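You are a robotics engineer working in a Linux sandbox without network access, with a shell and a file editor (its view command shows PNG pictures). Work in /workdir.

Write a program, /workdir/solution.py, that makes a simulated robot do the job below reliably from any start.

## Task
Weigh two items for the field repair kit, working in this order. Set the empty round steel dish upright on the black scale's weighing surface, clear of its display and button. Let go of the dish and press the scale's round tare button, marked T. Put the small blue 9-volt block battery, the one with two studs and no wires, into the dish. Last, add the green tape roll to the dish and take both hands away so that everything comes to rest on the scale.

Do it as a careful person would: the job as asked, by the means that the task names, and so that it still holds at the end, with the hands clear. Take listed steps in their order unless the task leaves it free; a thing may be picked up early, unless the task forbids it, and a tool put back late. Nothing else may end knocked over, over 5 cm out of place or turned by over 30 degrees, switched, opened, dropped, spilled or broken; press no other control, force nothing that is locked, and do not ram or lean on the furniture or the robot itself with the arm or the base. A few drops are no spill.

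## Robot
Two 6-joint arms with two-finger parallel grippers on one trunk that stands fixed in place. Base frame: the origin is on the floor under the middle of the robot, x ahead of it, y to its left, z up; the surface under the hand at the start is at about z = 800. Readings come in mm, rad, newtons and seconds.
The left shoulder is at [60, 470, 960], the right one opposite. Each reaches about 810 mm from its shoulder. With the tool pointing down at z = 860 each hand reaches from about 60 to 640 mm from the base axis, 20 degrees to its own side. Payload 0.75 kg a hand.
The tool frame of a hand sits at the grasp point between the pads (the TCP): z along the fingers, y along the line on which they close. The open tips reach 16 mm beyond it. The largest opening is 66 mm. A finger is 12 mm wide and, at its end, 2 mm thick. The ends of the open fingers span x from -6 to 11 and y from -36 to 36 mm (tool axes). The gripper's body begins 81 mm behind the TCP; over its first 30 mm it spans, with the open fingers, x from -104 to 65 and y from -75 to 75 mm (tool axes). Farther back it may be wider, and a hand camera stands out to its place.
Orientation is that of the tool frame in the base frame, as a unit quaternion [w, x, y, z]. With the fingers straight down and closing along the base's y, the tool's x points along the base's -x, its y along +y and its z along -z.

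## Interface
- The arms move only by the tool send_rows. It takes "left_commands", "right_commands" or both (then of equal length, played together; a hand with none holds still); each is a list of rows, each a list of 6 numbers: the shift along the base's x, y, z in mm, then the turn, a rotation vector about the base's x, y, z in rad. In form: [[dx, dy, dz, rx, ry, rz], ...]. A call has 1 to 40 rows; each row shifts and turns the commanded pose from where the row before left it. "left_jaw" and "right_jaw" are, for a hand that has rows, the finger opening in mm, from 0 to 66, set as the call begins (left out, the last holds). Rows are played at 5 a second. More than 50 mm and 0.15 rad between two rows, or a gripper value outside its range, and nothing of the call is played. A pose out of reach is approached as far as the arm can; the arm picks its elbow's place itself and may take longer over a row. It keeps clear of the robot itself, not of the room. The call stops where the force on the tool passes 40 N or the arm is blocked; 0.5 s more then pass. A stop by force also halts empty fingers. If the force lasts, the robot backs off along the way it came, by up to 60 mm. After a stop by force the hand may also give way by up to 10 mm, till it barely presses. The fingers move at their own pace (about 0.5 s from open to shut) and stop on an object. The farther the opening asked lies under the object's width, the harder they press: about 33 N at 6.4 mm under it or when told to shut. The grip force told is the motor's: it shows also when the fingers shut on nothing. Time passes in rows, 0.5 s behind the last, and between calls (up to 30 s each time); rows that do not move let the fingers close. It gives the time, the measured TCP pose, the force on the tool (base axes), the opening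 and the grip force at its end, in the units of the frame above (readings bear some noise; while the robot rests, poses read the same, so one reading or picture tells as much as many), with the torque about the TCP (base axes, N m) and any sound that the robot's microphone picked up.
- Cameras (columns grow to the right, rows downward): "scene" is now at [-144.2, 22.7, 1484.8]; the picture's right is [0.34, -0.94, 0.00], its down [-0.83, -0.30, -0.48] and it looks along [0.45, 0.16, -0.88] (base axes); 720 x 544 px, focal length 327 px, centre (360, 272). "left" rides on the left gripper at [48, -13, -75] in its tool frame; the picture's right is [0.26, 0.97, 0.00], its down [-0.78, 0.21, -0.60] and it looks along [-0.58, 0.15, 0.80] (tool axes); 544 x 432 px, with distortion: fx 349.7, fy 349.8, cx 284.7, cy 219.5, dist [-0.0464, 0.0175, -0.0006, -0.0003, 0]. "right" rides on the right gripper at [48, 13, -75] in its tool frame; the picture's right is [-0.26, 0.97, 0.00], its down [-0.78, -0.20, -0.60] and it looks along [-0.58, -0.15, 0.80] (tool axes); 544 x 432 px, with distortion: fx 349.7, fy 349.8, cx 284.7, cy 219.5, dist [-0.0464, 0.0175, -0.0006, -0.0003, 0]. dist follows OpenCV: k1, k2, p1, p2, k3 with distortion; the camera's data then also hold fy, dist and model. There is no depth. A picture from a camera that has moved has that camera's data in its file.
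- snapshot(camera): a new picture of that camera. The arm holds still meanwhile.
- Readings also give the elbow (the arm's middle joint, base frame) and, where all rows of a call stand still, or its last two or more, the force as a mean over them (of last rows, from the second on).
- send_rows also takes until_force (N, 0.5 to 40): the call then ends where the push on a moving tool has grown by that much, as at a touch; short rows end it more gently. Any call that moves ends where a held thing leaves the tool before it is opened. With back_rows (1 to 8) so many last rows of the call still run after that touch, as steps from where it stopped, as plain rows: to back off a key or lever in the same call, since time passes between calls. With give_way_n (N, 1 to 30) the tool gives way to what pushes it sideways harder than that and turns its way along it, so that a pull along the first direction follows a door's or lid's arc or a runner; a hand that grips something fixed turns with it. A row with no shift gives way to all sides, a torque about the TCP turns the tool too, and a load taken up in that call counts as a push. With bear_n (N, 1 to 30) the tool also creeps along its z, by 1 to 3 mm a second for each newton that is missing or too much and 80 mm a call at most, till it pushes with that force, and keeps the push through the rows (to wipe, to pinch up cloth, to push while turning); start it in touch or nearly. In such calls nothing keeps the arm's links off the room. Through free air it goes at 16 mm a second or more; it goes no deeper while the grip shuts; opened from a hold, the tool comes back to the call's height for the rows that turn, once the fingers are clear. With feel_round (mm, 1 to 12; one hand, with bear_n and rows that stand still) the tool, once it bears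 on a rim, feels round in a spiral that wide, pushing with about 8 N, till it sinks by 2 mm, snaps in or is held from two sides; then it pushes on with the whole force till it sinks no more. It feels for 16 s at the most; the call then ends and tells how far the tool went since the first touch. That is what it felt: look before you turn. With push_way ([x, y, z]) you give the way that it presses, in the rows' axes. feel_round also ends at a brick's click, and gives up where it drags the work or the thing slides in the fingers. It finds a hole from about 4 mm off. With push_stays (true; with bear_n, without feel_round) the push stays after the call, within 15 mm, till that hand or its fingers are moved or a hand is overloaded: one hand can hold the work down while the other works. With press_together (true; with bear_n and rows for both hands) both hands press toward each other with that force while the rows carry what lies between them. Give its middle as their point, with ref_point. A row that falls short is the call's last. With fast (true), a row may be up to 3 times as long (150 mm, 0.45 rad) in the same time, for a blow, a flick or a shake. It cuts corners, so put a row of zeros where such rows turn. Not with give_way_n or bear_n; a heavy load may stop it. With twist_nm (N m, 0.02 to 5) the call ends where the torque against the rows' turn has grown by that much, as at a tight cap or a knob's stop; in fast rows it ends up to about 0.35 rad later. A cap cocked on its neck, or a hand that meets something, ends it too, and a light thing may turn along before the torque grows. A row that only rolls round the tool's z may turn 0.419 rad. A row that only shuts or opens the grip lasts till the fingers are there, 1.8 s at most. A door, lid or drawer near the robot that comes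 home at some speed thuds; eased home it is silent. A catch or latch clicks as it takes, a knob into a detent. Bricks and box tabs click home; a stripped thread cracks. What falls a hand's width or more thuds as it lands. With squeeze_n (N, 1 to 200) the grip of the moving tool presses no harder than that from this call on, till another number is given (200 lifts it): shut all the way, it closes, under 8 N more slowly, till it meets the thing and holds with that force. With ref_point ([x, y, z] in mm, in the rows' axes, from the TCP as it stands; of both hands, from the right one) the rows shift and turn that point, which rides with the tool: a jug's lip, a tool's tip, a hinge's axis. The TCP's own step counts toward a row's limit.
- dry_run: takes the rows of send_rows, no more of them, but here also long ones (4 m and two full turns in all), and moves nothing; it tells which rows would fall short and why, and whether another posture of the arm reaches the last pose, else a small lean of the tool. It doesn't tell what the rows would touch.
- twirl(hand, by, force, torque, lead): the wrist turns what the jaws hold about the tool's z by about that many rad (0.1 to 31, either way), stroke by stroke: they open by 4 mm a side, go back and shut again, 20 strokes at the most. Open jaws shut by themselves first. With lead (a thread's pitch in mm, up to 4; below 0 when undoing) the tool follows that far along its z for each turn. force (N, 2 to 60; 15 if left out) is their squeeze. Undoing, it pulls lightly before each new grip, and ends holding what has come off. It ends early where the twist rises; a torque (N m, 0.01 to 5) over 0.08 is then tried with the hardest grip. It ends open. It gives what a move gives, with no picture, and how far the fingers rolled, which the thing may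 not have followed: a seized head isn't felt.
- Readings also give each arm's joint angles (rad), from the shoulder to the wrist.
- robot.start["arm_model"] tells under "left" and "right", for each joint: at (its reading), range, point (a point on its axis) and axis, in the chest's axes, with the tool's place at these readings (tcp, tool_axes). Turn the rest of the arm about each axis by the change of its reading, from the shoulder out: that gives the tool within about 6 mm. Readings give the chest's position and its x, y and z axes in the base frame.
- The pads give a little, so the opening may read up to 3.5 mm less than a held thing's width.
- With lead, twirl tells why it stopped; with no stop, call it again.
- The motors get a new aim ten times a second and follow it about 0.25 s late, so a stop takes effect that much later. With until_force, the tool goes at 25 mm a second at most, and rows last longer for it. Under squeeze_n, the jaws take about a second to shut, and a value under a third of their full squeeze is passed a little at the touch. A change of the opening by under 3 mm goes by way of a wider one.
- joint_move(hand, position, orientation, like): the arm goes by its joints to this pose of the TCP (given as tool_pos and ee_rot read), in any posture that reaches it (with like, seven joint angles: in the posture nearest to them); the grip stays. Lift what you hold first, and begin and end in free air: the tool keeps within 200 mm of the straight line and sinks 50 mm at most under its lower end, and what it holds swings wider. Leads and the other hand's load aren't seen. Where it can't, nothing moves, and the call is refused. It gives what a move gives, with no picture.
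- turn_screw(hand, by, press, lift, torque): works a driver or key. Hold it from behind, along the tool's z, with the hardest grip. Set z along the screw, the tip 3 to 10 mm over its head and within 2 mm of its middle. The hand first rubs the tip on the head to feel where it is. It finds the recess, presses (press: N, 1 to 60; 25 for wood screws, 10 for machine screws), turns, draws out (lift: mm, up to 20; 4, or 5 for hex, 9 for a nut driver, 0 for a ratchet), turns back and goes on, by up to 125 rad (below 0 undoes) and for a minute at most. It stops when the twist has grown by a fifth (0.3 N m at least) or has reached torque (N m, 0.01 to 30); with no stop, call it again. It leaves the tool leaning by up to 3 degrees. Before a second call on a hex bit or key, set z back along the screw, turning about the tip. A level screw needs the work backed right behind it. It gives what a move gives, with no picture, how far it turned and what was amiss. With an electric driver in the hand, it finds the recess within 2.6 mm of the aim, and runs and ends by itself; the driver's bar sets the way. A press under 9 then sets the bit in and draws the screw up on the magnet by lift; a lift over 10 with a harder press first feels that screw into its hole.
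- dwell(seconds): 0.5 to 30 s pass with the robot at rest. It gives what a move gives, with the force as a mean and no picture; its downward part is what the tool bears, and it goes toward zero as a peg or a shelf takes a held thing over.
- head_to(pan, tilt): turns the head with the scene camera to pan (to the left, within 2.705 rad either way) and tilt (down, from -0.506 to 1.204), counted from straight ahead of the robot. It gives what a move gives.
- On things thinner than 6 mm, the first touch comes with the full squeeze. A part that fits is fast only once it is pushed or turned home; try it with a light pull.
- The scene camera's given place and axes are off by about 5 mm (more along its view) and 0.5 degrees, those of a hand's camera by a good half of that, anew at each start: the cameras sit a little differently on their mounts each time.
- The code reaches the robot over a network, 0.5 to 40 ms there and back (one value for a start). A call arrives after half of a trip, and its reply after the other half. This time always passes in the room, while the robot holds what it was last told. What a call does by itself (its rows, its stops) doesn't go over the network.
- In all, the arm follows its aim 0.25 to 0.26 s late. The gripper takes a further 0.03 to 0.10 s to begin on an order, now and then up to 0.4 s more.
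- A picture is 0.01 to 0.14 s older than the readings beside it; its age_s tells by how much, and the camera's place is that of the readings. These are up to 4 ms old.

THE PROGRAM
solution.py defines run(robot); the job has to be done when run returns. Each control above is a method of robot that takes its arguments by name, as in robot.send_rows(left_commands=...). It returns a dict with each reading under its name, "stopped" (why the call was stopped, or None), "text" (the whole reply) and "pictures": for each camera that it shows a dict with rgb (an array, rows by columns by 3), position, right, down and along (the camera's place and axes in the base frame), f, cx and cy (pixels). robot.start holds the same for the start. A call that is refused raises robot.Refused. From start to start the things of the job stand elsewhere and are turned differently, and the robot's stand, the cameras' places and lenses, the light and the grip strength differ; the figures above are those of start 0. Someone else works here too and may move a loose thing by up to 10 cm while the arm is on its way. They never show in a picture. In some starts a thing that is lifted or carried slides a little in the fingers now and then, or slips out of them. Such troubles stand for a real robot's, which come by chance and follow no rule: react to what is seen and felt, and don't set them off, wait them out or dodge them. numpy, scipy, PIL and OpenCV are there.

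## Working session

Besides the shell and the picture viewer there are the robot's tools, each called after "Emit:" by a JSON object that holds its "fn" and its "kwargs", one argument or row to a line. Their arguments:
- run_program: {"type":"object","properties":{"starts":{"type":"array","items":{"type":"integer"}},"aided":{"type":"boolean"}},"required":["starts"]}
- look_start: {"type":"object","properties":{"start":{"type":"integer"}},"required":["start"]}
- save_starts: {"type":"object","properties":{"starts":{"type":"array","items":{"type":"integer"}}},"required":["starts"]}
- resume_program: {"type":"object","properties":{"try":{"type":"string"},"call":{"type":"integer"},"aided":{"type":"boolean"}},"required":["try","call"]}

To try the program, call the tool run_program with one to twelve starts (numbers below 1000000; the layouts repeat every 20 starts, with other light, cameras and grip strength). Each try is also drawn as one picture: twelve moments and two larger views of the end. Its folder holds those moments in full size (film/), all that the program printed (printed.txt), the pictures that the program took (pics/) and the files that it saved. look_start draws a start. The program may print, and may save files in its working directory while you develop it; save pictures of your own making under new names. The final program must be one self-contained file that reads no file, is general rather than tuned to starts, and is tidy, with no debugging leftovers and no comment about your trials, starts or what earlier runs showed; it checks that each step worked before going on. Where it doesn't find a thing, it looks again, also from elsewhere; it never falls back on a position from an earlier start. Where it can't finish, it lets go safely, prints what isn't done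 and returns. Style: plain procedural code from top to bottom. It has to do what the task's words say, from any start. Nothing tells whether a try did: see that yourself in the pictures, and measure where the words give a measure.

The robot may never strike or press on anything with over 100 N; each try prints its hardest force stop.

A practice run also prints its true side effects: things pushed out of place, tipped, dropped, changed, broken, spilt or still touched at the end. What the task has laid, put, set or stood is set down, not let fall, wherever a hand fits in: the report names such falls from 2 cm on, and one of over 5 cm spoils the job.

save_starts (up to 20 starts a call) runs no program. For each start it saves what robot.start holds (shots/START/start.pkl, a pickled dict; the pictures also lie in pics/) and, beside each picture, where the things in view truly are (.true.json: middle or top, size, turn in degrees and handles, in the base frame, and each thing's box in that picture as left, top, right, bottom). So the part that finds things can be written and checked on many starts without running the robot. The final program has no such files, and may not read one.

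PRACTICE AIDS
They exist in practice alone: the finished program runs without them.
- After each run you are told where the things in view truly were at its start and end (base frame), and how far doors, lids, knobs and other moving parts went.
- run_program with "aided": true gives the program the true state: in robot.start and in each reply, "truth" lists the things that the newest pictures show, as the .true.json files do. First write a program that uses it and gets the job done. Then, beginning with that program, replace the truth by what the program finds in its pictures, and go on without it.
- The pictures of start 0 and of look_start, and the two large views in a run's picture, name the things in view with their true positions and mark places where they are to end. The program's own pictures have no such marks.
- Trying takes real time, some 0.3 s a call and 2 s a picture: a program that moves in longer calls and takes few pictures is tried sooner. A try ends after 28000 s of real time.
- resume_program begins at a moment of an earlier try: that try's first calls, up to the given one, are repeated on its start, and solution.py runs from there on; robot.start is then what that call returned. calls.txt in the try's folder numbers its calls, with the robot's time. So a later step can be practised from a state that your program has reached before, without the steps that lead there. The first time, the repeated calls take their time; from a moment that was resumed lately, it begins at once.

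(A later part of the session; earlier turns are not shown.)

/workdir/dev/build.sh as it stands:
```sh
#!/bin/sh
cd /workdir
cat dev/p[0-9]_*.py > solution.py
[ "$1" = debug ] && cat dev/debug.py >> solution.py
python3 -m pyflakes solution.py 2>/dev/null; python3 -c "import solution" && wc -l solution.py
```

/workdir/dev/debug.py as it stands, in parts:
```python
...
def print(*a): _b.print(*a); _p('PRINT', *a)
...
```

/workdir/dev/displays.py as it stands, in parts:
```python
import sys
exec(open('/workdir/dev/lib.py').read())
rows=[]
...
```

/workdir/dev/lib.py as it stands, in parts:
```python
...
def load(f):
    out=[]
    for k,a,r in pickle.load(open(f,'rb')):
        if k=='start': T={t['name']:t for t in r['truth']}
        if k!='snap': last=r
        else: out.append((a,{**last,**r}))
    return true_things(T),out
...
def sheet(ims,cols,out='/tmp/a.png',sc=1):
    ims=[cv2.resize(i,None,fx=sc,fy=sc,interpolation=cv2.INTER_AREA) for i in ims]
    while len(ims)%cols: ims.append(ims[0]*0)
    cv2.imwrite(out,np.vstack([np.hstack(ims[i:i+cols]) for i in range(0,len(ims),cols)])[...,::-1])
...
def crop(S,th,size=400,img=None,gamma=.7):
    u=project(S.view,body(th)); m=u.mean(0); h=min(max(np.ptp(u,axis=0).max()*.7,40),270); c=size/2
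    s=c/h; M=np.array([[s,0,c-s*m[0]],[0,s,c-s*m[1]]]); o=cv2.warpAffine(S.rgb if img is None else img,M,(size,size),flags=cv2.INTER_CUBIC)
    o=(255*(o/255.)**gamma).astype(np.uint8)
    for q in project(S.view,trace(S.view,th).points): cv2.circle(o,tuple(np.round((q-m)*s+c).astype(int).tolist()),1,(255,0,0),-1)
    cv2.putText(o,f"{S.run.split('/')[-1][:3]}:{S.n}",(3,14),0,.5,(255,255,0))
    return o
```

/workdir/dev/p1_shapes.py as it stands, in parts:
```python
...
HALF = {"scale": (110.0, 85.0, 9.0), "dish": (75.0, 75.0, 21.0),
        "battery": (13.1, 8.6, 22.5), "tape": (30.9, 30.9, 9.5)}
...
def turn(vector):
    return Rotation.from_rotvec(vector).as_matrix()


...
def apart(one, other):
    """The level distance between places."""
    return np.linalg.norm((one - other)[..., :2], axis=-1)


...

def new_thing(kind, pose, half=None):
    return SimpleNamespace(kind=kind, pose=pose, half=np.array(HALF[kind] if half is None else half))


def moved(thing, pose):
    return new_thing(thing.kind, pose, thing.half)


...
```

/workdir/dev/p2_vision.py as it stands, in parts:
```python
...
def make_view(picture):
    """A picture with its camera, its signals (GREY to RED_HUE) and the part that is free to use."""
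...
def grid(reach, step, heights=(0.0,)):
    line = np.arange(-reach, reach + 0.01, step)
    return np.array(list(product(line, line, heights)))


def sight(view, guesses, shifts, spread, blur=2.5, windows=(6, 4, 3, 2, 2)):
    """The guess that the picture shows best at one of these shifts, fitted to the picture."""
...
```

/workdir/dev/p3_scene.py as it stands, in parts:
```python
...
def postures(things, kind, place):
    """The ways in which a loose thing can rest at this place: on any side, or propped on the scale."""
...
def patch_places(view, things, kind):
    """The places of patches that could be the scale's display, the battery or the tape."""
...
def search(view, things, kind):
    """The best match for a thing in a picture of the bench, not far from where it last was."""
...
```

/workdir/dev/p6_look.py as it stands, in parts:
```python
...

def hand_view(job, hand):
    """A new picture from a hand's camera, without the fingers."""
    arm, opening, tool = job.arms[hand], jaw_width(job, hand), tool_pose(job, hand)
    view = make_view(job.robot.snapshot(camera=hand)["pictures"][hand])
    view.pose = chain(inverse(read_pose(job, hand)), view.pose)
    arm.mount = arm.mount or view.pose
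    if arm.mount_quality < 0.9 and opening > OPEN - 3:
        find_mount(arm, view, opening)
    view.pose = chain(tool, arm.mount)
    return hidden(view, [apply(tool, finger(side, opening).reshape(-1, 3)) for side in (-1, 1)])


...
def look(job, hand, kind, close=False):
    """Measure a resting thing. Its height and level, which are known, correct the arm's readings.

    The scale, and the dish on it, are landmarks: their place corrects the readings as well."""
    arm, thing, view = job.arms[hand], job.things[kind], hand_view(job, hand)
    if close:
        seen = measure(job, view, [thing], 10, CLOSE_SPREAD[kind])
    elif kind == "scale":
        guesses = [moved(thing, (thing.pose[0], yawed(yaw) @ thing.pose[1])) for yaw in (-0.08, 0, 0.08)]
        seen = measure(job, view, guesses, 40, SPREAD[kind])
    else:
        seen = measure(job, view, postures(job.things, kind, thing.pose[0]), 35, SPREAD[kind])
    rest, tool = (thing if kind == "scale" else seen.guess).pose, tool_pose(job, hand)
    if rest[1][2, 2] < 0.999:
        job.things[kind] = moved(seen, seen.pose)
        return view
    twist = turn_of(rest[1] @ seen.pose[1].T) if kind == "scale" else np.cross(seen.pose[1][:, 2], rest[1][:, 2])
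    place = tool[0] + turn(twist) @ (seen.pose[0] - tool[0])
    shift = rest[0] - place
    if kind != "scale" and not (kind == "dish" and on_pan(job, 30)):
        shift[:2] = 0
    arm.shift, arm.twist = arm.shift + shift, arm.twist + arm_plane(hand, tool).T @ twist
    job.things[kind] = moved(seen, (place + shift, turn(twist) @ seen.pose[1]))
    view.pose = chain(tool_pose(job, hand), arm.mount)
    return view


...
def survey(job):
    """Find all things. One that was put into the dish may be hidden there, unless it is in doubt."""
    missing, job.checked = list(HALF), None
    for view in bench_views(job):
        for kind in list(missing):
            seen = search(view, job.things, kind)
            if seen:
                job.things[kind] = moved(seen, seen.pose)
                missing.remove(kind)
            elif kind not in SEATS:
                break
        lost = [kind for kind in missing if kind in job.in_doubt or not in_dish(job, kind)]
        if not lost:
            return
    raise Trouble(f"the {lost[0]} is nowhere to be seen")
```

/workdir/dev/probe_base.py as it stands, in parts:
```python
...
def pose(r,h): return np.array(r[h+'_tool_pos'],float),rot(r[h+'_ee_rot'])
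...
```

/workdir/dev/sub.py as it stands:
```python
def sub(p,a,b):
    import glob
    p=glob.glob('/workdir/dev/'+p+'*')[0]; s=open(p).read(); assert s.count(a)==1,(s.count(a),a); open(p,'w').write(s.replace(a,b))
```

Emit:
{"fn": "run_program", "kwargs": {
  "starts": [310,311,312,313,314,315,316,317,318,319],
  "aided": false
}}

```text
start 310: the program ran to its end; ended at 425 s after 233 calls; force stops 0; side effects: none; picture: runs/026_start310/film.png
truly, at the start (base frame, mm): parts dish middle [333.0, 110.0, 821.0], turned -22.0 degrees; parts scale pan top [398.0, -100.0, 818.0], turned -90.0 degrees; parts scale tare button middle [294.0, -155.0, 819.0], slid to -0.0 (shut 0.0, open 2.0); block battery middle [352.0, 301.0, 824.0], turned 126.0 degrees; insulating tape middle [346.0, 380.0, 809.0], turned -153.0 degrees; parts scale middle [380.0, -100.0, 809.0], turned -90.0 degrees; clear balance plug middle [666.0, 126.0, 848.0], turned -151.0 degrees; red battery plug middle [658.0, -9.0, 846.0], turned 162.0 degrees; black sleeved pack cable middle [654.0, 87.0, 834.0]; red balance lead middle [671.0, 100.0, 845.0]
truly, at the end (base frame, mm): parts dish middle [395.0, -95.0, 839.0], turned -90.0 degrees; parts scale pan top [398.0, -100.0, 818.0], turned -90.0 degrees; parts scale tare button middle [294.0, -155.0, 819.0], slid to -0.0 (shut 0.0, open 2.0); block battery middle [414.0, -56.0, 856.0], turned 149.0 degrees; insulating tape middle [405.0, -109.0, 841.0], turned 116.0 degrees; bare spare frame middle [585.0, -554.0, 801.0], turned -70.0 degrees; bare spare frame middle [584.0, -680.0, 801.0], turned -20.0 degrees; flux brush middle [580.0, 650.0, 805.0], turned -10.0 degrees; purple pasted board middle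 [565.0, 765.0, 806.0], turned -98.0 degrees
truly, parts that move: parts scale tare button slides from 0 (shut) to 2 (open) mm: -0 at the start, -0 to 2 on the way, -0 at the end
Trying again, as the dish is not where it was.

start 311: the program ran to its end; ended at 351 s after 184 calls; force stops 0; side effects: none; picture: runs/026_start311/film.png
truly, at the start (base frame, mm): parts dish middle [334.0, 128.0, 821.0], turned -78.0 degrees; parts scale pan top [398.0, -100.0, 818.0], turned -90.0 degrees; parts scale tare button middle [294.0, -155.0, 819.0], slid to -0.0 (shut 0.0, open 2.0); block battery middle [361.0, 296.0, 824.0], turned 140.0 degrees; insulating tape middle [465.0, 388.0, 809.0], turned 101.0 degrees; parts scale middle [380.0, -100.0, 809.0], turned -90.0 degrees; red battery plug middle [658.0, -9.0, 846.0], turned 162.0 degrees; black pack lead middle [674.0, 47.0, 851.0]; red pack lead middle [675.0, 47.0, 852.0]; purple battery pack middle [669.0, 54.0, 843.0], turned -88.0 degrees; black sleeved pack cable middle [654.0, 87.0, 834.0]; LED strip offcut middle [644.0, 88.0, 804.0]; axle carrier middle [676.0, 57.0, 823.0], turned -89.0 degrees; red balance lead middle [671.0, 100.0, 845.0]; clear balance plug middle [666.0, 126.0, 848.0], turned -151.0 degrees; sleeved voltage regulator middle [695.0, 55.0, 840.0], turned -90.0 degrees
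truly, at the end (base frame, mm): parts dish middle [400.0, -95.0, 839.0], turned -124.0 degrees; parts scale pan top [398.0, -100.0, 818.0], turned -90.0 degrees; parts scale tare button middle [294.0, -155.0, 819.0], slid to -0.0 (shut 0.0, open 2.0); block battery middle [381.0, -66.0, 856.0], turned 120.0 degrees; insulating tape middle [413.0, -120.0, 841.0], turned 36.0 degrees; bare spare frame middle [585.0, -554.0, 801.0], turned -70.0 degrees; bare spare frame middle [584.0, -680.0, 801.0], turned -20.0 degrees; flux brush middle [580.0, 650.0, 805.0], turned -10.0 degrees; purple pasted board middle [565.0, 765.0, 806.0], turned -98.0 degrees
truly, parts that move: parts scale tare button slides from 0 (shut) to 2 (open) mm: -0 at the start, -0 to 2 on the way, -0 at the end
Trying again, as the dish is not where it was.

start 312: the program ran to its end; ended at 371 s after 198 calls; force stops 0; side effects: none; picture: runs/026_start312/film.png
truly, at the start (base frame, mm): parts dish middle [336.0, 121.0, 821.0], turned 89.0 degrees; parts scale pan top [398.0, -100.0, 818.0], turned -90.0 degrees; parts scale tare button middle [294.0, -155.0, 819.0], slid to -0.0 (shut 0.0, open 2.0); block battery middle [325.0, 363.0, 824.0], turned 59.0 degrees; insulating tape middle [427.0, 311.0, 809.0], turned 114.0 degrees; parts scale middle [380.0, -100.0, 809.0], turned -90.0 degrees; red battery plug middle [658.0, -9.0, 846.0], turned 162.0 degrees; black pack lead middle [674.0, 47.0, 851.0]; red pack lead middle [675.0, 47.0, 852.0]; purple battery pack middle [669.0, 54.0, 843.0], turned -88.0 degrees; black sleeved pack cable middle [654.0, 87.0, 834.0]; LED strip offcut middle [644.0, 88.0, 804.0]; axle carrier middle [676.0, 57.0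, 823.0], turned -89.0 degrees; red balance lead middle [671.0, 100.0, 845.0]; clear balance plug middle [666.0, 126.0, 848.0], turned -151.0 degrees; sleeved voltage regulator middle [695.0, 55.0, 840.0], turned -90.0 degrees
truly, at the end (base frame, mm): parts dish middle [400.0, -101.0, 839.0], turned 133.0 degrees; parts scale pan top [398.0, -100.0, 818.0], turned -90.0 degrees; parts scale tare button middle [294.0, -155.0, 819.0], slid to -0.0 (shut 0.0, open 2.0); block battery middle [418.0, -66.0, 856.0], turned 61.0 degrees; insulating tape middle [401.0, -119.0, 841.0], turned 21.0 degrees; bare spare frame middle [585.0, -554.0, 801.0], turned -70.0 degrees; bare spare frame middle [584.0, -680.0, 801.0], turned -20.0 degrees; flux brush middle [580.0, 650.0, 805.0], turned -10.0 degrees; purple pasted board middle [565.0, 765.0, 806.0], turned -98.0 degrees
truly, parts that move: parts scale tare button slides from 0 (shut) to 2 (open) mm: -0 at the start, -0 to 2 on the way, -0 at the end

start 313: the program ran to its end; ended at 421 s after 241 calls; force stops 0; side effects: none; picture: runs/026_start313/film.png
truly, at the start (base frame, mm): parts dish middle [302.0, -7.0, 821.0], turned -158.0 degrees; parts scale pan top [398.0, -200.0, 818.0], turned -90.0 degrees; parts scale tare button middle [294.0, -255.0, 819.0], slid to -0.0 (shut 0.0, open 2.0); block battery middle [251.0, 293.0, 824.0], turned 142.0 degrees; insulating tape middle [459.0, 85.0, 809.0], turned -69.0 degrees; parts scale middle [380.0, -200.0, 809.0], turned -90.0 degrees; red battery plug middle [658.0, -109.0, 846.0], turned 162.0 degrees; black sleeved pack cable middle [654.0, -13.0, 834.0]; black pack lead middle [674.0, -53.0, 851.0]; purple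 battery pack middle [669.0, -46.0, 843.0], turned -88.0 degrees; red pack lead middle [675.0, -53.0, 852.0]; LED strip offcut middle [644.0, -12.0, 804.0]; axle carrier middle [676.0, -43.0, 823.0], turned -89.0 degrees; red balance lead middle [671.0, 0.0, 845.0]; clear balance plug middle [666.0, 26.0, 848.0], turned -151.0 degrees; sleeved voltage regulator middle [695.0, -45.0, 840.0], turned -90.0 degrees
truly, at the end (base frame, mm): parts dish middle [396.0, -202.0, 839.0], turned 166.0 degrees; parts scale pan top [398.0, -200.0, 818.0], turned -90.0 degrees; parts scale tare button middle [294.0, -255.0, 819.0], slid to -0.0 (shut 0.0, open 2.0); block battery middle [363.0, -221.0, 856.0], turned 31.0 degrees; insulating tape middle [419.0, -188.0, 841.0], turned -120.0 degrees; bare spare frame middle [585.0, -654.0, 801.0], turned -70.0 degrees; purple pasted board middle [565.0, 665.0, 806.0], turned -98.0 degrees; flux brush middle [580.0, 550.0, 805.0], turned -10.0 degrees; blue heat-proof board middle [575.0, 730.0, 802.0], turned -90.0 degrees; sponge middle [300.0, 900.0, 816.0]; green power board middle [575.0, 770.0, 809.0], turned -84.0 degrees; bare spare frame middle [584.0, -780.0, 801.0], turned -20.0 degrees; parts scale middle [380.0, -200.0, 809.0], turned -90.0 degrees; yellow spare pack middle [670.0, -515.0, 808.0], turned 0.0 degrees
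truly, parts that move: parts scale tare button slides from 0 (shut) to 2 (open) mm: -0 at the start, -0 to 2 on the way, -0 at the end; flux remover spray trigger turns from 0 (shut) to 20 (open) degrees: -0 at the start, -0 to -0 on the way, -0 at the end

start 314: the program ran to its end; ended at 440 s after 239 calls; force stops 0; side effects: none; picture: runs/026_start314/film.png
truly, at the start (base frame, mm): parts dish middle [444.0, 98.0, 821.0], turned 92.0 degrees; parts scale pan top [398.0, -100.0, 818.0], turned -90.0 degrees; parts scale tare button middle [294.0, -155.0, 819.0], slid to -0.0 (shut 0.0, open 2.0); block battery middle [267.0, 327.0, 824.0], turned 55.0 degrees; insulating tape middle [372.0, 355.0, 809.0], turned -140.0 degrees; parts scale middle [380.0, -100.0, 809.0], turned -90.0 degrees; red battery plug middle [658.0, -9.0, 846.0], turned 162.0 degrees; black pack lead middle [674.0, 48.0, 851.0]; red pack lead middle [675.0, 48.0, 852.0]; purple battery pack middle [669.0, 55.0, 843.0], turned -88.0 degrees; clear balance plug middle [666.0, 126.0, 848.0], turned -151.0 degrees; axle carrier middle [676.0, 57.0, 823.0], turned -89.0 degrees; LED strip offcut middle [644.0, 88.0, 804.0]; sleeved voltage regulator middle [695.0, 55.0, 840.0], turned -90.0 degrees; black shrink sleeve middle [645.0, 530.0, 802.0], turned 10.0 degrees; red encoder power wire middle [738.0, 303.0, 814.0]
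truly, at the end (base frame, mm): parts dish middle [395.0, -100.0, 839.0], turned 138.0 degrees; parts scale pan top [398.0, -100.0, 818.0], turned -90.0 degrees; parts scale tare button middle [294.0, -155.0, 819.0], slid to -0.0 (shut 0.0, open 2.0); block battery middle [415.0, -64.0, 856.0], turned 60.0 degrees; insulating tape middle [395.0, -123.0, 841.0], turned 113.0 degrees; bare spare frame middle [585.0, -554.0, 801.0], turned -70.0 degrees; bare spare frame middle [584.0, -680.0, 801.0], turned -20.0 degrees; flux brush middle [579.0, 650.0, 805.0], turned -10.0 degrees; purple pasted board middle [565.0, 765.0, 806.0], turned -98.0 degrees
truly, parts that move: parts scale tare button slides from 0 (shut) to 2 (open) mm: -0 at the start, -0 to 2 on the way, -0 at the end

start 315: the program ran to its end; ended at 365 s after 191 calls; force stops 0; side effects: none; picture: runs/026_start315/film.png
truly, at the start (base frame, mm): parts dish middle [325.0, 160.0, 821.0], turned -82.0 degrees; parts scale pan top [398.0, -50.0, 818.0], turned -90.0 degrees; parts scale tare button middle [294.0, -105.0, 819.0], slid to -0.0 (shut 0.0, open 2.0); block battery middle [250.0, 434.0, 824.0], turned 53.0 degrees; insulating tape middle [454.0, 431.0, 809.0], turned -180.0 degrees; bare spare frame middle [585.0, -504.0, 801.0], turned -70.0 degrees; bare spare frame middle [584.0, -630.0, 801.0], turned -20.0 degrees; yellow spare pack middle [670.0, -365.0, 808.0], turned 0.0 degrees; spare distance sensor middle [700.0, -495.0, 802.0], turned -104.0 degrees; blue spare pack middle [670.0, -295.0, 808.0], turned 0.0 degrees; spare distance sensor middle [725.0, -450.0, 802.0], turned -82.0 degrees; spare controller board middle [715.0, -595.0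, 806.0], turned -80.0 degrees; black spare pack lead middle [736.0, -371.0, 803.0]; red spare pack lead middle [736.0, -359.0, 803.0]
truly, at the end (base frame, mm): parts dish middle [400.0, -51.0, 839.0], turned -68.0 degrees; parts scale pan top [398.0, -50.0, 818.0], turned -90.0 degrees; parts scale tare button middle [294.0, -105.0, 819.0], slid to -0.0 (shut 0.0, open 2.0); block battery middle [380.0, -21.0, 856.0], turned -60.0 degrees; insulating tape middle [422.0, -61.0, 841.0], turned 133.0 degrees; bare spare frame middle [585.0, -504.0, 801.0], turned -70.0 degrees; bare spare frame middle [584.0, -630.0, 801.0], turned -20.0 degrees; flux brush middle [579.0, 700.0, 805.0], turned -10.0 degrees; purple pasted board middle [565.0, 815.0, 806.0], turned -98.0 degrees
truly, parts that move: parts scale tare button slides from 0 (shut) to 2 (open) mm: -0 at the start, -0 to 2 on the way, -0 at the end
Trying again, as the dish is not where it was.

start 316: the program ran to its end; ended at 532 s after 194 calls; force stops 0; side effects: none; picture: runs/026_start316/film.png
truly, at the start (base frame, mm): parts dish middle [374.0, 171.0, 821.0], turned 60.0 degrees; parts scale pan top [448.0, -50.0, 818.0], turned -90.0 degrees; parts scale tare button middle [344.0, -105.0, 819.0], slid to -0.0 (shut 0.0, open 2.0); block battery middle [313.0, 392.0, 824.0], turned 42.0 degrees; insulating tape middle [537.0, 262.0, 809.0], turned 14.0 degrees; parts scale middle [430.0, -50.0, 809.0], turned -90.0 degrees; M3 screw middle [615.0, 586.0, 803.0], turned -160.0 degrees; M3 screw middle [649.0, 609.0, 803.0], turned -50.0 degrees
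truly, at the end (base frame, mm): parts dish middle [451.0, -46.0, 839.0], turned -13.0 degrees; parts scale pan top [448.0, -50.0, 818.0], turned -90.0 degrees; block battery middle [431.0, -9.0, 856.0], turned -59.0 degrees; insulating tape middle [537.0, 262.0, 809.0], turned 14.0 degrees; bare spare frame middle [635.0, -504.0, 801.0], turned -70.0 degrees; bare spare frame middle [634.0, -630.0, 801.0], turned -20.0 degrees; flux brush middle [630.0, 700.0, 805.0], turned -10.0 degrees
truly, parts that move: parts scale tare button slides from 0 (shut) to 2 (open) mm: -0 at the start, -0 to 2 on the way, -0 at the end
Not done: add the tape roll

start 317: the program ran to its end; ended at 331 s after 182 calls; force stops 0; side effects: none; picture: runs/026_start317/film.png
truly, at the start (base frame, mm): parts dish middle [299.0, 193.0, 821.0], turned -80.0 degrees; parts scale pan top [398.0, -50.0, 818.0], turned -90.0 degrees; parts scale tare button middle [294.0, -105.0, 819.0], slid to -0.0 (shut 0.0, open 2.0); block battery middle [418.0, 302.0, 824.0], turned 32.0 degrees; insulating tape middle [399.0, 424.0, 809.0], turned -160.0 degrees; bare spare frame middle [585.0, -504.0, 801.0], turned -70.0 degrees; bare spare frame middle [584.0, -630.0, 801.0], turned -20.0 degrees; yellow spare pack middle [670.0, -365.0, 808.0], turned 0.0 degrees; spare distance sensor middle [700.0, -495.0, 802.0], turned -104.0 degrees; blue spare pack middle [670.0, -295.0, 808.0], turned 0.0 degrees; spare distance sensor middle [725.0, -450.0, 802.0], turned -82.0 degrees; spare controller board middle [715.0, -595.0, 806.0], turned -80.0 degrees; black spare pack lead middle [736.0, -371.0, 803.0]; red spare pack lead middle [736.0, -359.0, 803.0];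 black spare pack lead middle [736.0, -301.0, 803.0]
truly, at the end (base frame, mm): parts dish middle [400.0, -48.0, 839.0], turned -137.0 degrees; parts scale pan top [398.0, -50.0, 818.0], turned -90.0 degrees; parts scale tare button middle [294.0, -105.0, 819.0], slid to -0.0 (shut 0.0, open 2.0); block battery middle [380.0, -16.0, 856.0], turned -59.0 degrees; insulating tape middle [407.0, -72.0, 841.0], turned 115.0 degrees; bare spare frame middle [585.0, -504.0, 801.0], turned -70.0 degrees; bare spare frame middle [584.0, -630.0, 801.0], turned -20.0 degrees; flux brush middle [579.0, 700.0, 805.0], turned -10.0 degrees
truly, parts that move: parts scale tare button slides from 0 (shut) to 2 (open) mm: -0 at the start, -0 to 2 on the way, -0 at the end

start 318: the program ran to its end; ended at 420 s after 241 calls; force stops 0; side effects: none; picture: runs/026_start318/film.png
truly, at the start (base frame, mm): parts dish middle [369.0, 54.0, 821.0], turned -83.0 degrees; parts scale pan top [398.0, -150.0, 818.0], turned -90.0 degrees; parts scale tare button middle [294.0, -205.0, 819.0], slid to -0.0 (shut 0.0, open 2.0); block battery middle [301.0, 345.0, 824.0], turned -171.0 degrees; insulating tape middle [312.0, 200.0, 809.0], turned 177.0 degrees; parts scale middle [380.0, -150.0, 809.0], turned -90.0 degrees; clear balance plug middle [666.0, 76.0, 848.0], turned -151.0 degrees; black sleeved pack cable middle [654.0, 38.0, 834.0]; LED strip offcut middle [644.0, 38.0, 804.0]; red encoder power wire middle [738.0, 253.0, 814.0]; black encoder power wire middle [741.0, 258.0, 812.0]; motor driver board middle [736.0, 227.0, 804.0], turned -12.0 degrees; black shrink sleeve middle [645.0, 480.0, 802.0], turned 10.0 degrees; purple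 battery pack middle [669.0, 5.0, 843.0], turned -88.0 degrees; black encoder power wire middle [752.0, 243.0, 816.0]; red encoder power wire middle [754.0, 244.0, 818.0]
truly, at the end (base frame, mm): parts dish middle [400.0, -147.0, 839.0], turned -129.0 degrees; parts scale pan top [398.0, -150.0, 818.0], turned -90.0 degrees; parts scale tare button middle [294.0, -205.0, 819.0], slid to -0.0 (shut 0.0, open 2.0); block battery middle [365.0, -163.0, 856.0], turned 31.0 degrees; insulating tape middle [416.0, -134.0, 841.0], turned 120.0 degrees; bare spare frame middle [585.0, -604.0, 801.0], turned -70.0 degrees; flux brush middle [579.0, 600.0, 805.0], turned -10.0 degrees; purple pasted board middle [565.0, 715.0, 806.0], turned -98.0 degrees; bare spare frame middle [584.0, -730.0, 801.0], turned -20.0 degrees; blue heat-proof board middle [575.0, 780.0, 802.0], turned -90.0 degrees; yellow spare pack middle [670.0, -465.0, 808.0], turned 0.0 degrees
truly, parts that move: parts scale tare button slides from 0 (shut) to 2 (open) mm: -0 at the start, -0 to 1.8 on the way, -0 at the end

start 319: the program ran to its end; ended at 379 s after 209 calls; force stops 0; side effects: none; picture: runs/026_start319/film.png
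truly, at the start (base frame, mm): parts dish middle [494.0, 98.0, 821.0], turned -100.0 degrees; parts scale pan top [448.0, -100.0, 818.0], turned -90.0 degrees; parts scale tare button middle [344.0, -155.0, 819.0], slid to -0.0 (shut 0.0, open 2.0); block battery middle [361.0, 158.0, 824.0], turned 60.0 degrees; insulating tape middle [425.0, 251.0, 809.0], turned 131.0 degrees; parts scale middle [430.0, -100.0, 809.0], turned -90.0 degrees; red battery plug middle [708.0, -9.0, 846.0], turned 162.0 degrees
truly, at the end (base frame, mm): parts dish middle [449.0, -100.0, 839.0], turned -161.0 degrees; parts scale pan top [448.0, -100.0, 818.0], turned -90.0 degrees; block battery middle [461.0, -68.0, 856.0], turned 60.0 degrees; insulating tape middle [427.0, -114.0, 841.0], turned 147.0 degrees; bare spare frame middle [635.0, -554.0, 801.0], turned -70.0 degrees; flux brush middle [629.0, 650.0, 805.0], turned -10.0 degrees; bare spare frame middle [634.0, -680.0, 801.0], turned -20.0 degrees; purple pasted board middle [615.0, 765.0, 806.0], turned -98.0 degrees
truly, parts that move: parts scale tare button slides from 0 (shut) to 2 (open) mm: -0 at the start, -0 to 2 on the way, -0 at the end
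```

```bash
cd /workdir; python3 - <<'E'
exec(open('/workdir/dev/lib.py').read())
fs=sorted(glob.glob('runs/026_start316/pics/*.png'),key=lambda f:int(f.split('/')[-1].split('_')[0])); print([f.split('/')[-1][:-4] for f in fs[-22:]])
ims=[]
for f in [f for f in fs if 'scene' in f][1::4]:
    rgb=cv2.imread(f)[...,::-1].copy(); v=make_view({**json.load(open(f[:-3]+'json')),'rgb':rgb})
    things={}
    for k in ('scale','dish'): s=search(v,things,k); things[k]=moved(s,s.pose)
    for place in patch_places(v,things,'tape'):
        P=postures(things,'tape',place)
        a=sight(v,P[:1],grid(21,2.25),(20,20,1e-3,1e-5,1e-5,.1),1.2,(2,2,2)); b=sight(v,P[1:],grid(21,2.25),(20,20,1e-3,1e-5,1e-5,.1),1.2,(2,2,2))
        print(f[-14:],place.round(),'flat %.2f q%.2f'%(a.score,a.quality),a.pose[0],'edge %.2f q%.2f'%(b.score,b.quality),b.pose[0])
        if apart(place,np.array([537,262,0]))<60 and len(ims)<4:
            S=SimpleNamespace(view=v,rgb=rgb,run='316',n=0); ims+=[crop(S,a),crop(S,b)]
sheet(ims,4)
E
```

```text
['170_left', '172_left', '175_scene', '177_right', '181_left', '183_left', '186_scene', '188_right', '192_left', '194_left', '197_scene', '199_right', '203_left', '205_left', '208_scene', '210_right', '213_left', '216_left', '219_scene', '221_right', '224_left', '227_left']
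/007_scene.png [610. 926. 818.] flat 0.12 q0.27 [629.9 953.5 809.5] edge 0.13 q0.23 [629.1 938.3 830.9]
/007_scene.png [ 359. 1095.  818.] flat 0.26 q0.40 [ 361.5 1101.   809.5] edge 0.21 q0.41 [ 356.4 1075.8  830.9]
/007_scene.png [507. 263. 818.] flat 0.33 q0.59 [529.4 270.8 809.5] edge 0.42 q0.78 [521.8 268.3 830.9]
/129_scene.png [612. 922. 818.] flat 0.11 q0.33 [639.9 946.9 809.5] edge 0.14 q0.27 [630.  936.9 830.9]
/129_scene.png [ 358. 1097.  818.] flat 0.24 q0.27 [ 359.7 1104.8  809.5] edge 0.22 q0.37 [ 356.4 1077.1  830.9]
/129_scene.png [507. 263. 818.] flat 0.32 q0.60 [529.6 270.9 809.5] edge 0.43 q0.84 [522.1 268.5 830.9]
/175_scene.png [614. 927. 818.] flat 0.15 q0.44 [642.  952.1 809.5] edge 0.17 q0.36 [631.5 928.6 830.9]
/175_scene.png [ 358. 1097.  818.] flat 0.24 q0.27 [ 360.7 1101.   809.5] edge 0.23 q0.36 [ 356.2 1077.4  830.9]
/175_scene.png [507. 263. 818.] flat 0.31 q0.61 [530.5 271.7 809.5] edge 0.43 q0.81 [522.2 268.6 830.9]
/219_scene.png [614. 927. 818.] flat 0.11 q0.37 [645.9 947.1 809.5] edge 0.17 q0.33 [631.2 929.8 830.9]
/219_scene.png [ 358. 1096.  818.] flat 0.24 q0.32 [ 358.3 1116.8  809.5] edge 0.22 q0.33 [ 354.9 1077.8  830.9]
/219_scene.png [507. 263. 818.] flat 0.31 q0.65 [530.6 271.8 809.5] edge 0.42 q0.80 [522.1 268.7 830.9]
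```

View /tmp/a.png

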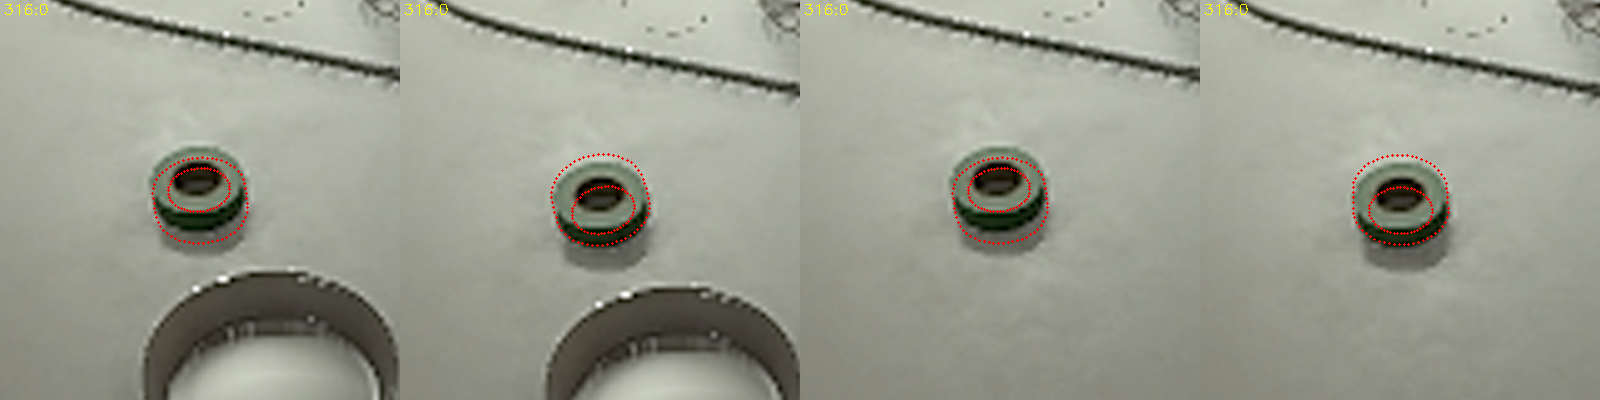

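```bash
cd /workdir; python3 - <<'E'
exec(open('dev/sub.py').read())
sub('p1_','''def new_thing(kind, pose, half=None):
    return SimpleNamespace(kind=kind, pose=pose, half=np.array(HALF[kind] if half is None else half))


def moved(thing, pose):
    return new_thing(thing.kind, pose, thing.half)
''','''def new_thing(kind, pose, half=None, measured=False):
    """A thing at a pose; `measured` tells that a hand's camera has seen it rest like this."""
    half = np.array(HALF[kind] if half is None else half)
    return SimpleNamespace(kind=kind, pose=pose, half=half, measured=measured)


def moved(thing, pose, measured=False):
    return new_thing(thing.kind, pose, thing.half, measured)
''')
sub('p6_','''hand_view(job, hand)
    if close:
''','''hand_view(job, hand)
    thing.measured = False
    if close:
''')
sub('p6_','''        job.things[kind] = moved(seen, seen.pose)
        return view
''','''        job.things[kind] = moved(seen, seen.pose, measured=True)
        return view
''')
sub('p6_','''turn(twist) @ seen.pose[1]))
''','''turn(twist) @ seen.pose[1]), measured=kind != "scale")
''')
sub('p6_','''    """Find all things. One that was put into the dish may be hidden there, unless it is in doubt."""
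''','''    """Find all things. What a hand has measured holds while the thing shows at about that place.

    A thing that was put into the dish may be hidden there, unless it is in doubt."""
''')
sub('p6_','''            seen = search(view, job.things, kind)
            if seen:
                job.things[kind] = moved(seen, seen.pose)
''','''            seen, known = search(view, job.things, kind), job.things.get(kind)
            if seen:
                if not (known and known.measured and apart(known.pose[0], seen.pose[0]) < 40):
                    job.things[kind] = moved(seen, seen.pose)
''')
E
dev/build.sh debug; awk 'length>120{print FILENAME": "FNR": "length}' dev/p[0-9]_*.py
```

```text
1260 solution.py
```

Emit:
{"fn": "run_program", "kwargs": {
  "starts": [316,336,342,359],
  "aided": true
}}

```text
start 316: the program ran to its end; ended at 411 s after 231 calls; force stops 0; side effects: none; picture: runs/027_start316/film.png
truly, at the start (base frame, mm): parts dish middle [374.0, 171.0, 821.0], turned 60.0 degrees; parts scale pan top [448.0, -50.0, 818.0], turned -90.0 degrees; parts scale tare button middle [344.0, -105.0, 819.0], slid to -0.0 (shut 0.0, open 2.0); block battery middle [313.0, 392.0, 824.0], turned 42.0 degrees; insulating tape middle [537.0, 262.0, 809.0], turned 14.0 degrees; parts scale middle [430.0, -50.0, 809.0], turned -90.0 degrees; M3 screw middle [615.0, 586.0, 803.0], turned -160.0 degrees; M3 screw middle [649.0, 609.0, 803.0], turned -50.0 degrees
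truly, at the end (base frame, mm): parts dish middle [451.0, -47.0, 839.0], turned -11.0 degrees; parts scale pan top [448.0, -50.0, 818.0], turned -90.0 degrees; parts scale tare button middle [344.0, -105.0, 819.0], slid to -0.0 (shut 0.0, open 2.0); block battery middle [435.0, -13.0, 856.0], turned -59.0 degrees; insulating tape middle [454.0, -68.0, 841.0], turned -39.0 degrees; bare spare frame middle [635.0, -504.0, 801.0], turned -70.0 degrees; bare spare frame middle [634.0, -630.0, 801.0], turned -20.0 degrees; flux brush middle [630.0, 700.0, 805.0], turned -10.0 degrees
truly, parts that move: parts scale tare button slides from 0 (shut) to 2 (open) mm: -0 at the start, -0 to 2 on the way, -0 at the end
END calls 231 cpu 120

start 336: the program ran to its end; ended at 315 s after 175 calls; force stops 0; side effects: none; picture: runs/027_start336/film.png
truly, at the start (base frame, mm): parts dish middle [374.0, 171.0, 821.0], turned 60.0 degrees; parts scale pan top [448.0, -50.0, 818.0], turned -90.0 degrees; parts scale tare button middle [344.0, -105.0, 819.0], slid to -0.0 (shut 0.0, open 2.0); block battery middle [313.0, 392.0, 824.0], turned 42.0 degrees; insulating tape middle [537.0, 262.0, 809.0], turned 14.0 degrees; parts scale middle [430.0, -50.0, 809.0], turned -90.0 degrees
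truly, at the end (base frame, mm): parts dish middle [451.0, -49.0, 839.0], turned -13.0 degrees; parts scale pan top [448.0, -50.0, 818.0], turned -90.0 degrees; parts scale tare button middle [344.0, -105.0, 819.0], slid to -0.0 (shut 0.0, open 2.0); block battery middle [434.0, -16.0, 856.0], turned -59.0 degrees; insulating tape middle [454.0, -70.0, 841.0], turned 10.0 degrees; bare spare frame middle [635.0, -504.0, 801.0], turned -70.0 degrees; bare spare frame middle [634.0, -630.0, 801.0], turned -20.0 degrees; flux brush middle [629.0, 700.0, 805.0], turned -10.0 degrees
truly, parts that move: parts scale tare button slides from 0 (shut) to 2 (open) mm: -0 at the start, -0 to 2 on the way, -0 at the end
END calls 175 cpu 96

start 342: the program ran to its end; ended at 413 s after 247 calls; force stops 0; side effects: none; picture: runs/027_start342/film.png
truly, at the start (base frame, mm): parts dish middle [480.0, 94.0, 821.0], turned -67.0 degrees; parts scale pan top [448.0, -150.0, 818.0], turned -90.0 degrees; parts scale tare button middle [344.0, -205.0, 819.0], slid to -0.0 (shut 0.0, open 2.0); block battery middle [385.0, 300.0, 824.0], turned 96.0 degrees; insulating tape middle [528.0, 245.0, 809.0], turned -100.0 degrees; parts scale middle [430.0, -150.0, 809.0], turned -90.0 degrees
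truly, at the end (base frame, mm): parts dish middle [449.0, -147.0, 839.0], turned -145.0 degrees; parts scale pan top [448.0, -150.0, 818.0], turned -90.0 degrees; parts scale tare button middle [344.0, -205.0, 819.0], slid to -0.0 (shut 0.0, open 2.0); block battery middle [481.0, -127.0, 856.0], turned 120.0 degrees; insulating tape middle [432.0, -131.0, 841.0], turned -86.0 degrees; bare spare frame middle [635.0, -604.0, 801.0], turned -70.0 degrees; flux brush middle [630.0, 600.0, 805.0], turned -10.0 degrees; purple pasted board middle [615.0, 715.0, 806.0], turned -98.0 degrees; bare spare frame middle [634.0, -730.0, 801.0], turned -20.0 degrees
truly, parts that move: parts scale tare button slides from 0 (shut) to 2 (open) mm: -0 at the start, -0 to 2 on the way, -0 at the end
END calls 247 cpu 120

start 359: the program ran to its end; ended at 404 s after 244 calls; force stops 0; side effects: none; picture: runs/027_start359/film.png
truly, at the start (base frame, mm): parts dish middle [494.0, 98.0, 821.0], turned -100.0 degrees; parts scale pan top [448.0, -100.0, 818.0], turned -90.0 degrees; parts scale tare button middle [344.0, -155.0, 819.0], slid to -0.0 (shut 0.0, open 2.0); block battery middle [361.0, 158.0, 824.0], turned 60.0 degrees; insulating tape middle [425.0, 251.0, 809.0], turned 131.0 degrees; parts scale middle [430.0, -100.0, 809.0], turned -90.0 degrees
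truly, at the end (base frame, mm): parts dish middle [450.0, -98.0, 839.0], turned -149.0 degrees; parts scale pan top [448.0, -100.0, 818.0], turned -90.0 degrees; block battery middle [467.0, -62.0, 856.0], turned 46.0 degrees; insulating tape middle [446.0, -116.0, 841.0], turned 33.0 degrees; bare spare frame middle [635.0, -554.0, 801.0], turned -70.0 degrees; flux brush middle [630.0, 650.0, 805.0], turned -10.0 degrees; bare spare frame middle [634.0, -680.0, 801.0], turned -20.0 degrees; purple pasted board middle [615.0, 765.0, 806.0], turned -98.0 degrees
truly, parts that move: parts scale tare button slides from 0 (shut) to 2 (open) mm: -0 at the start, -0 to 2 on the way, -0 at the end
END calls 244 cpu 120
```

```bash
cd /workdir; python3 dev/brief.py 027 2>&1 | head -80; cat dev/build.sh; ls; wc -l dev/p*.py
```

```text
027_start316 diL diR 3 T 1 baL ~0/8 2 FLAT 2 taL> 2 taR 2 | sc0.98@5 di0.47@8 ba0.65@16 ta0.89@40 F32
027_start336 diL 3 T 1 baL ~0/8 2 taL> 2 taR 2 | sc0.99@4 di0.67@13 ba0.61@11 ta0.87@29 F27
027_start342 diR diR 3 T 1 baL> 1 baR 2 taL> 2 taR 2 | sc0.97@13 di0.64@3 ba0.69@29 ta0.81@36 F36
027_start359 diL diR 3 T 1 baL> 1 baR 2 taL> 2 taR 2 | sc0.95@16 di0.60@33 ba0.72@18 ta0.88@37 F31
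#!/bin/sh
cd /workdir
cat dev/p[0-9]_*.py > solution.py
[ "$1" = debug ] && cat dev/debug.py >> solution.py
python3 -m pyflakes solution.py 2>/dev/null; python3 -c "import solution" && wc -l solution.py
dev
pics
runs
shots
solution.py
start0
  159 dev/p1_shapes.py
  213 dev/p2_vision.py
  109 dev/p3_scene.py
  152 dev/p4_motion.py
  159 dev/p5_plan.py
  165 dev/p6_look.py
  221 dev/p7_job.py
   30 dev/probe_base.py
 1208 total
```

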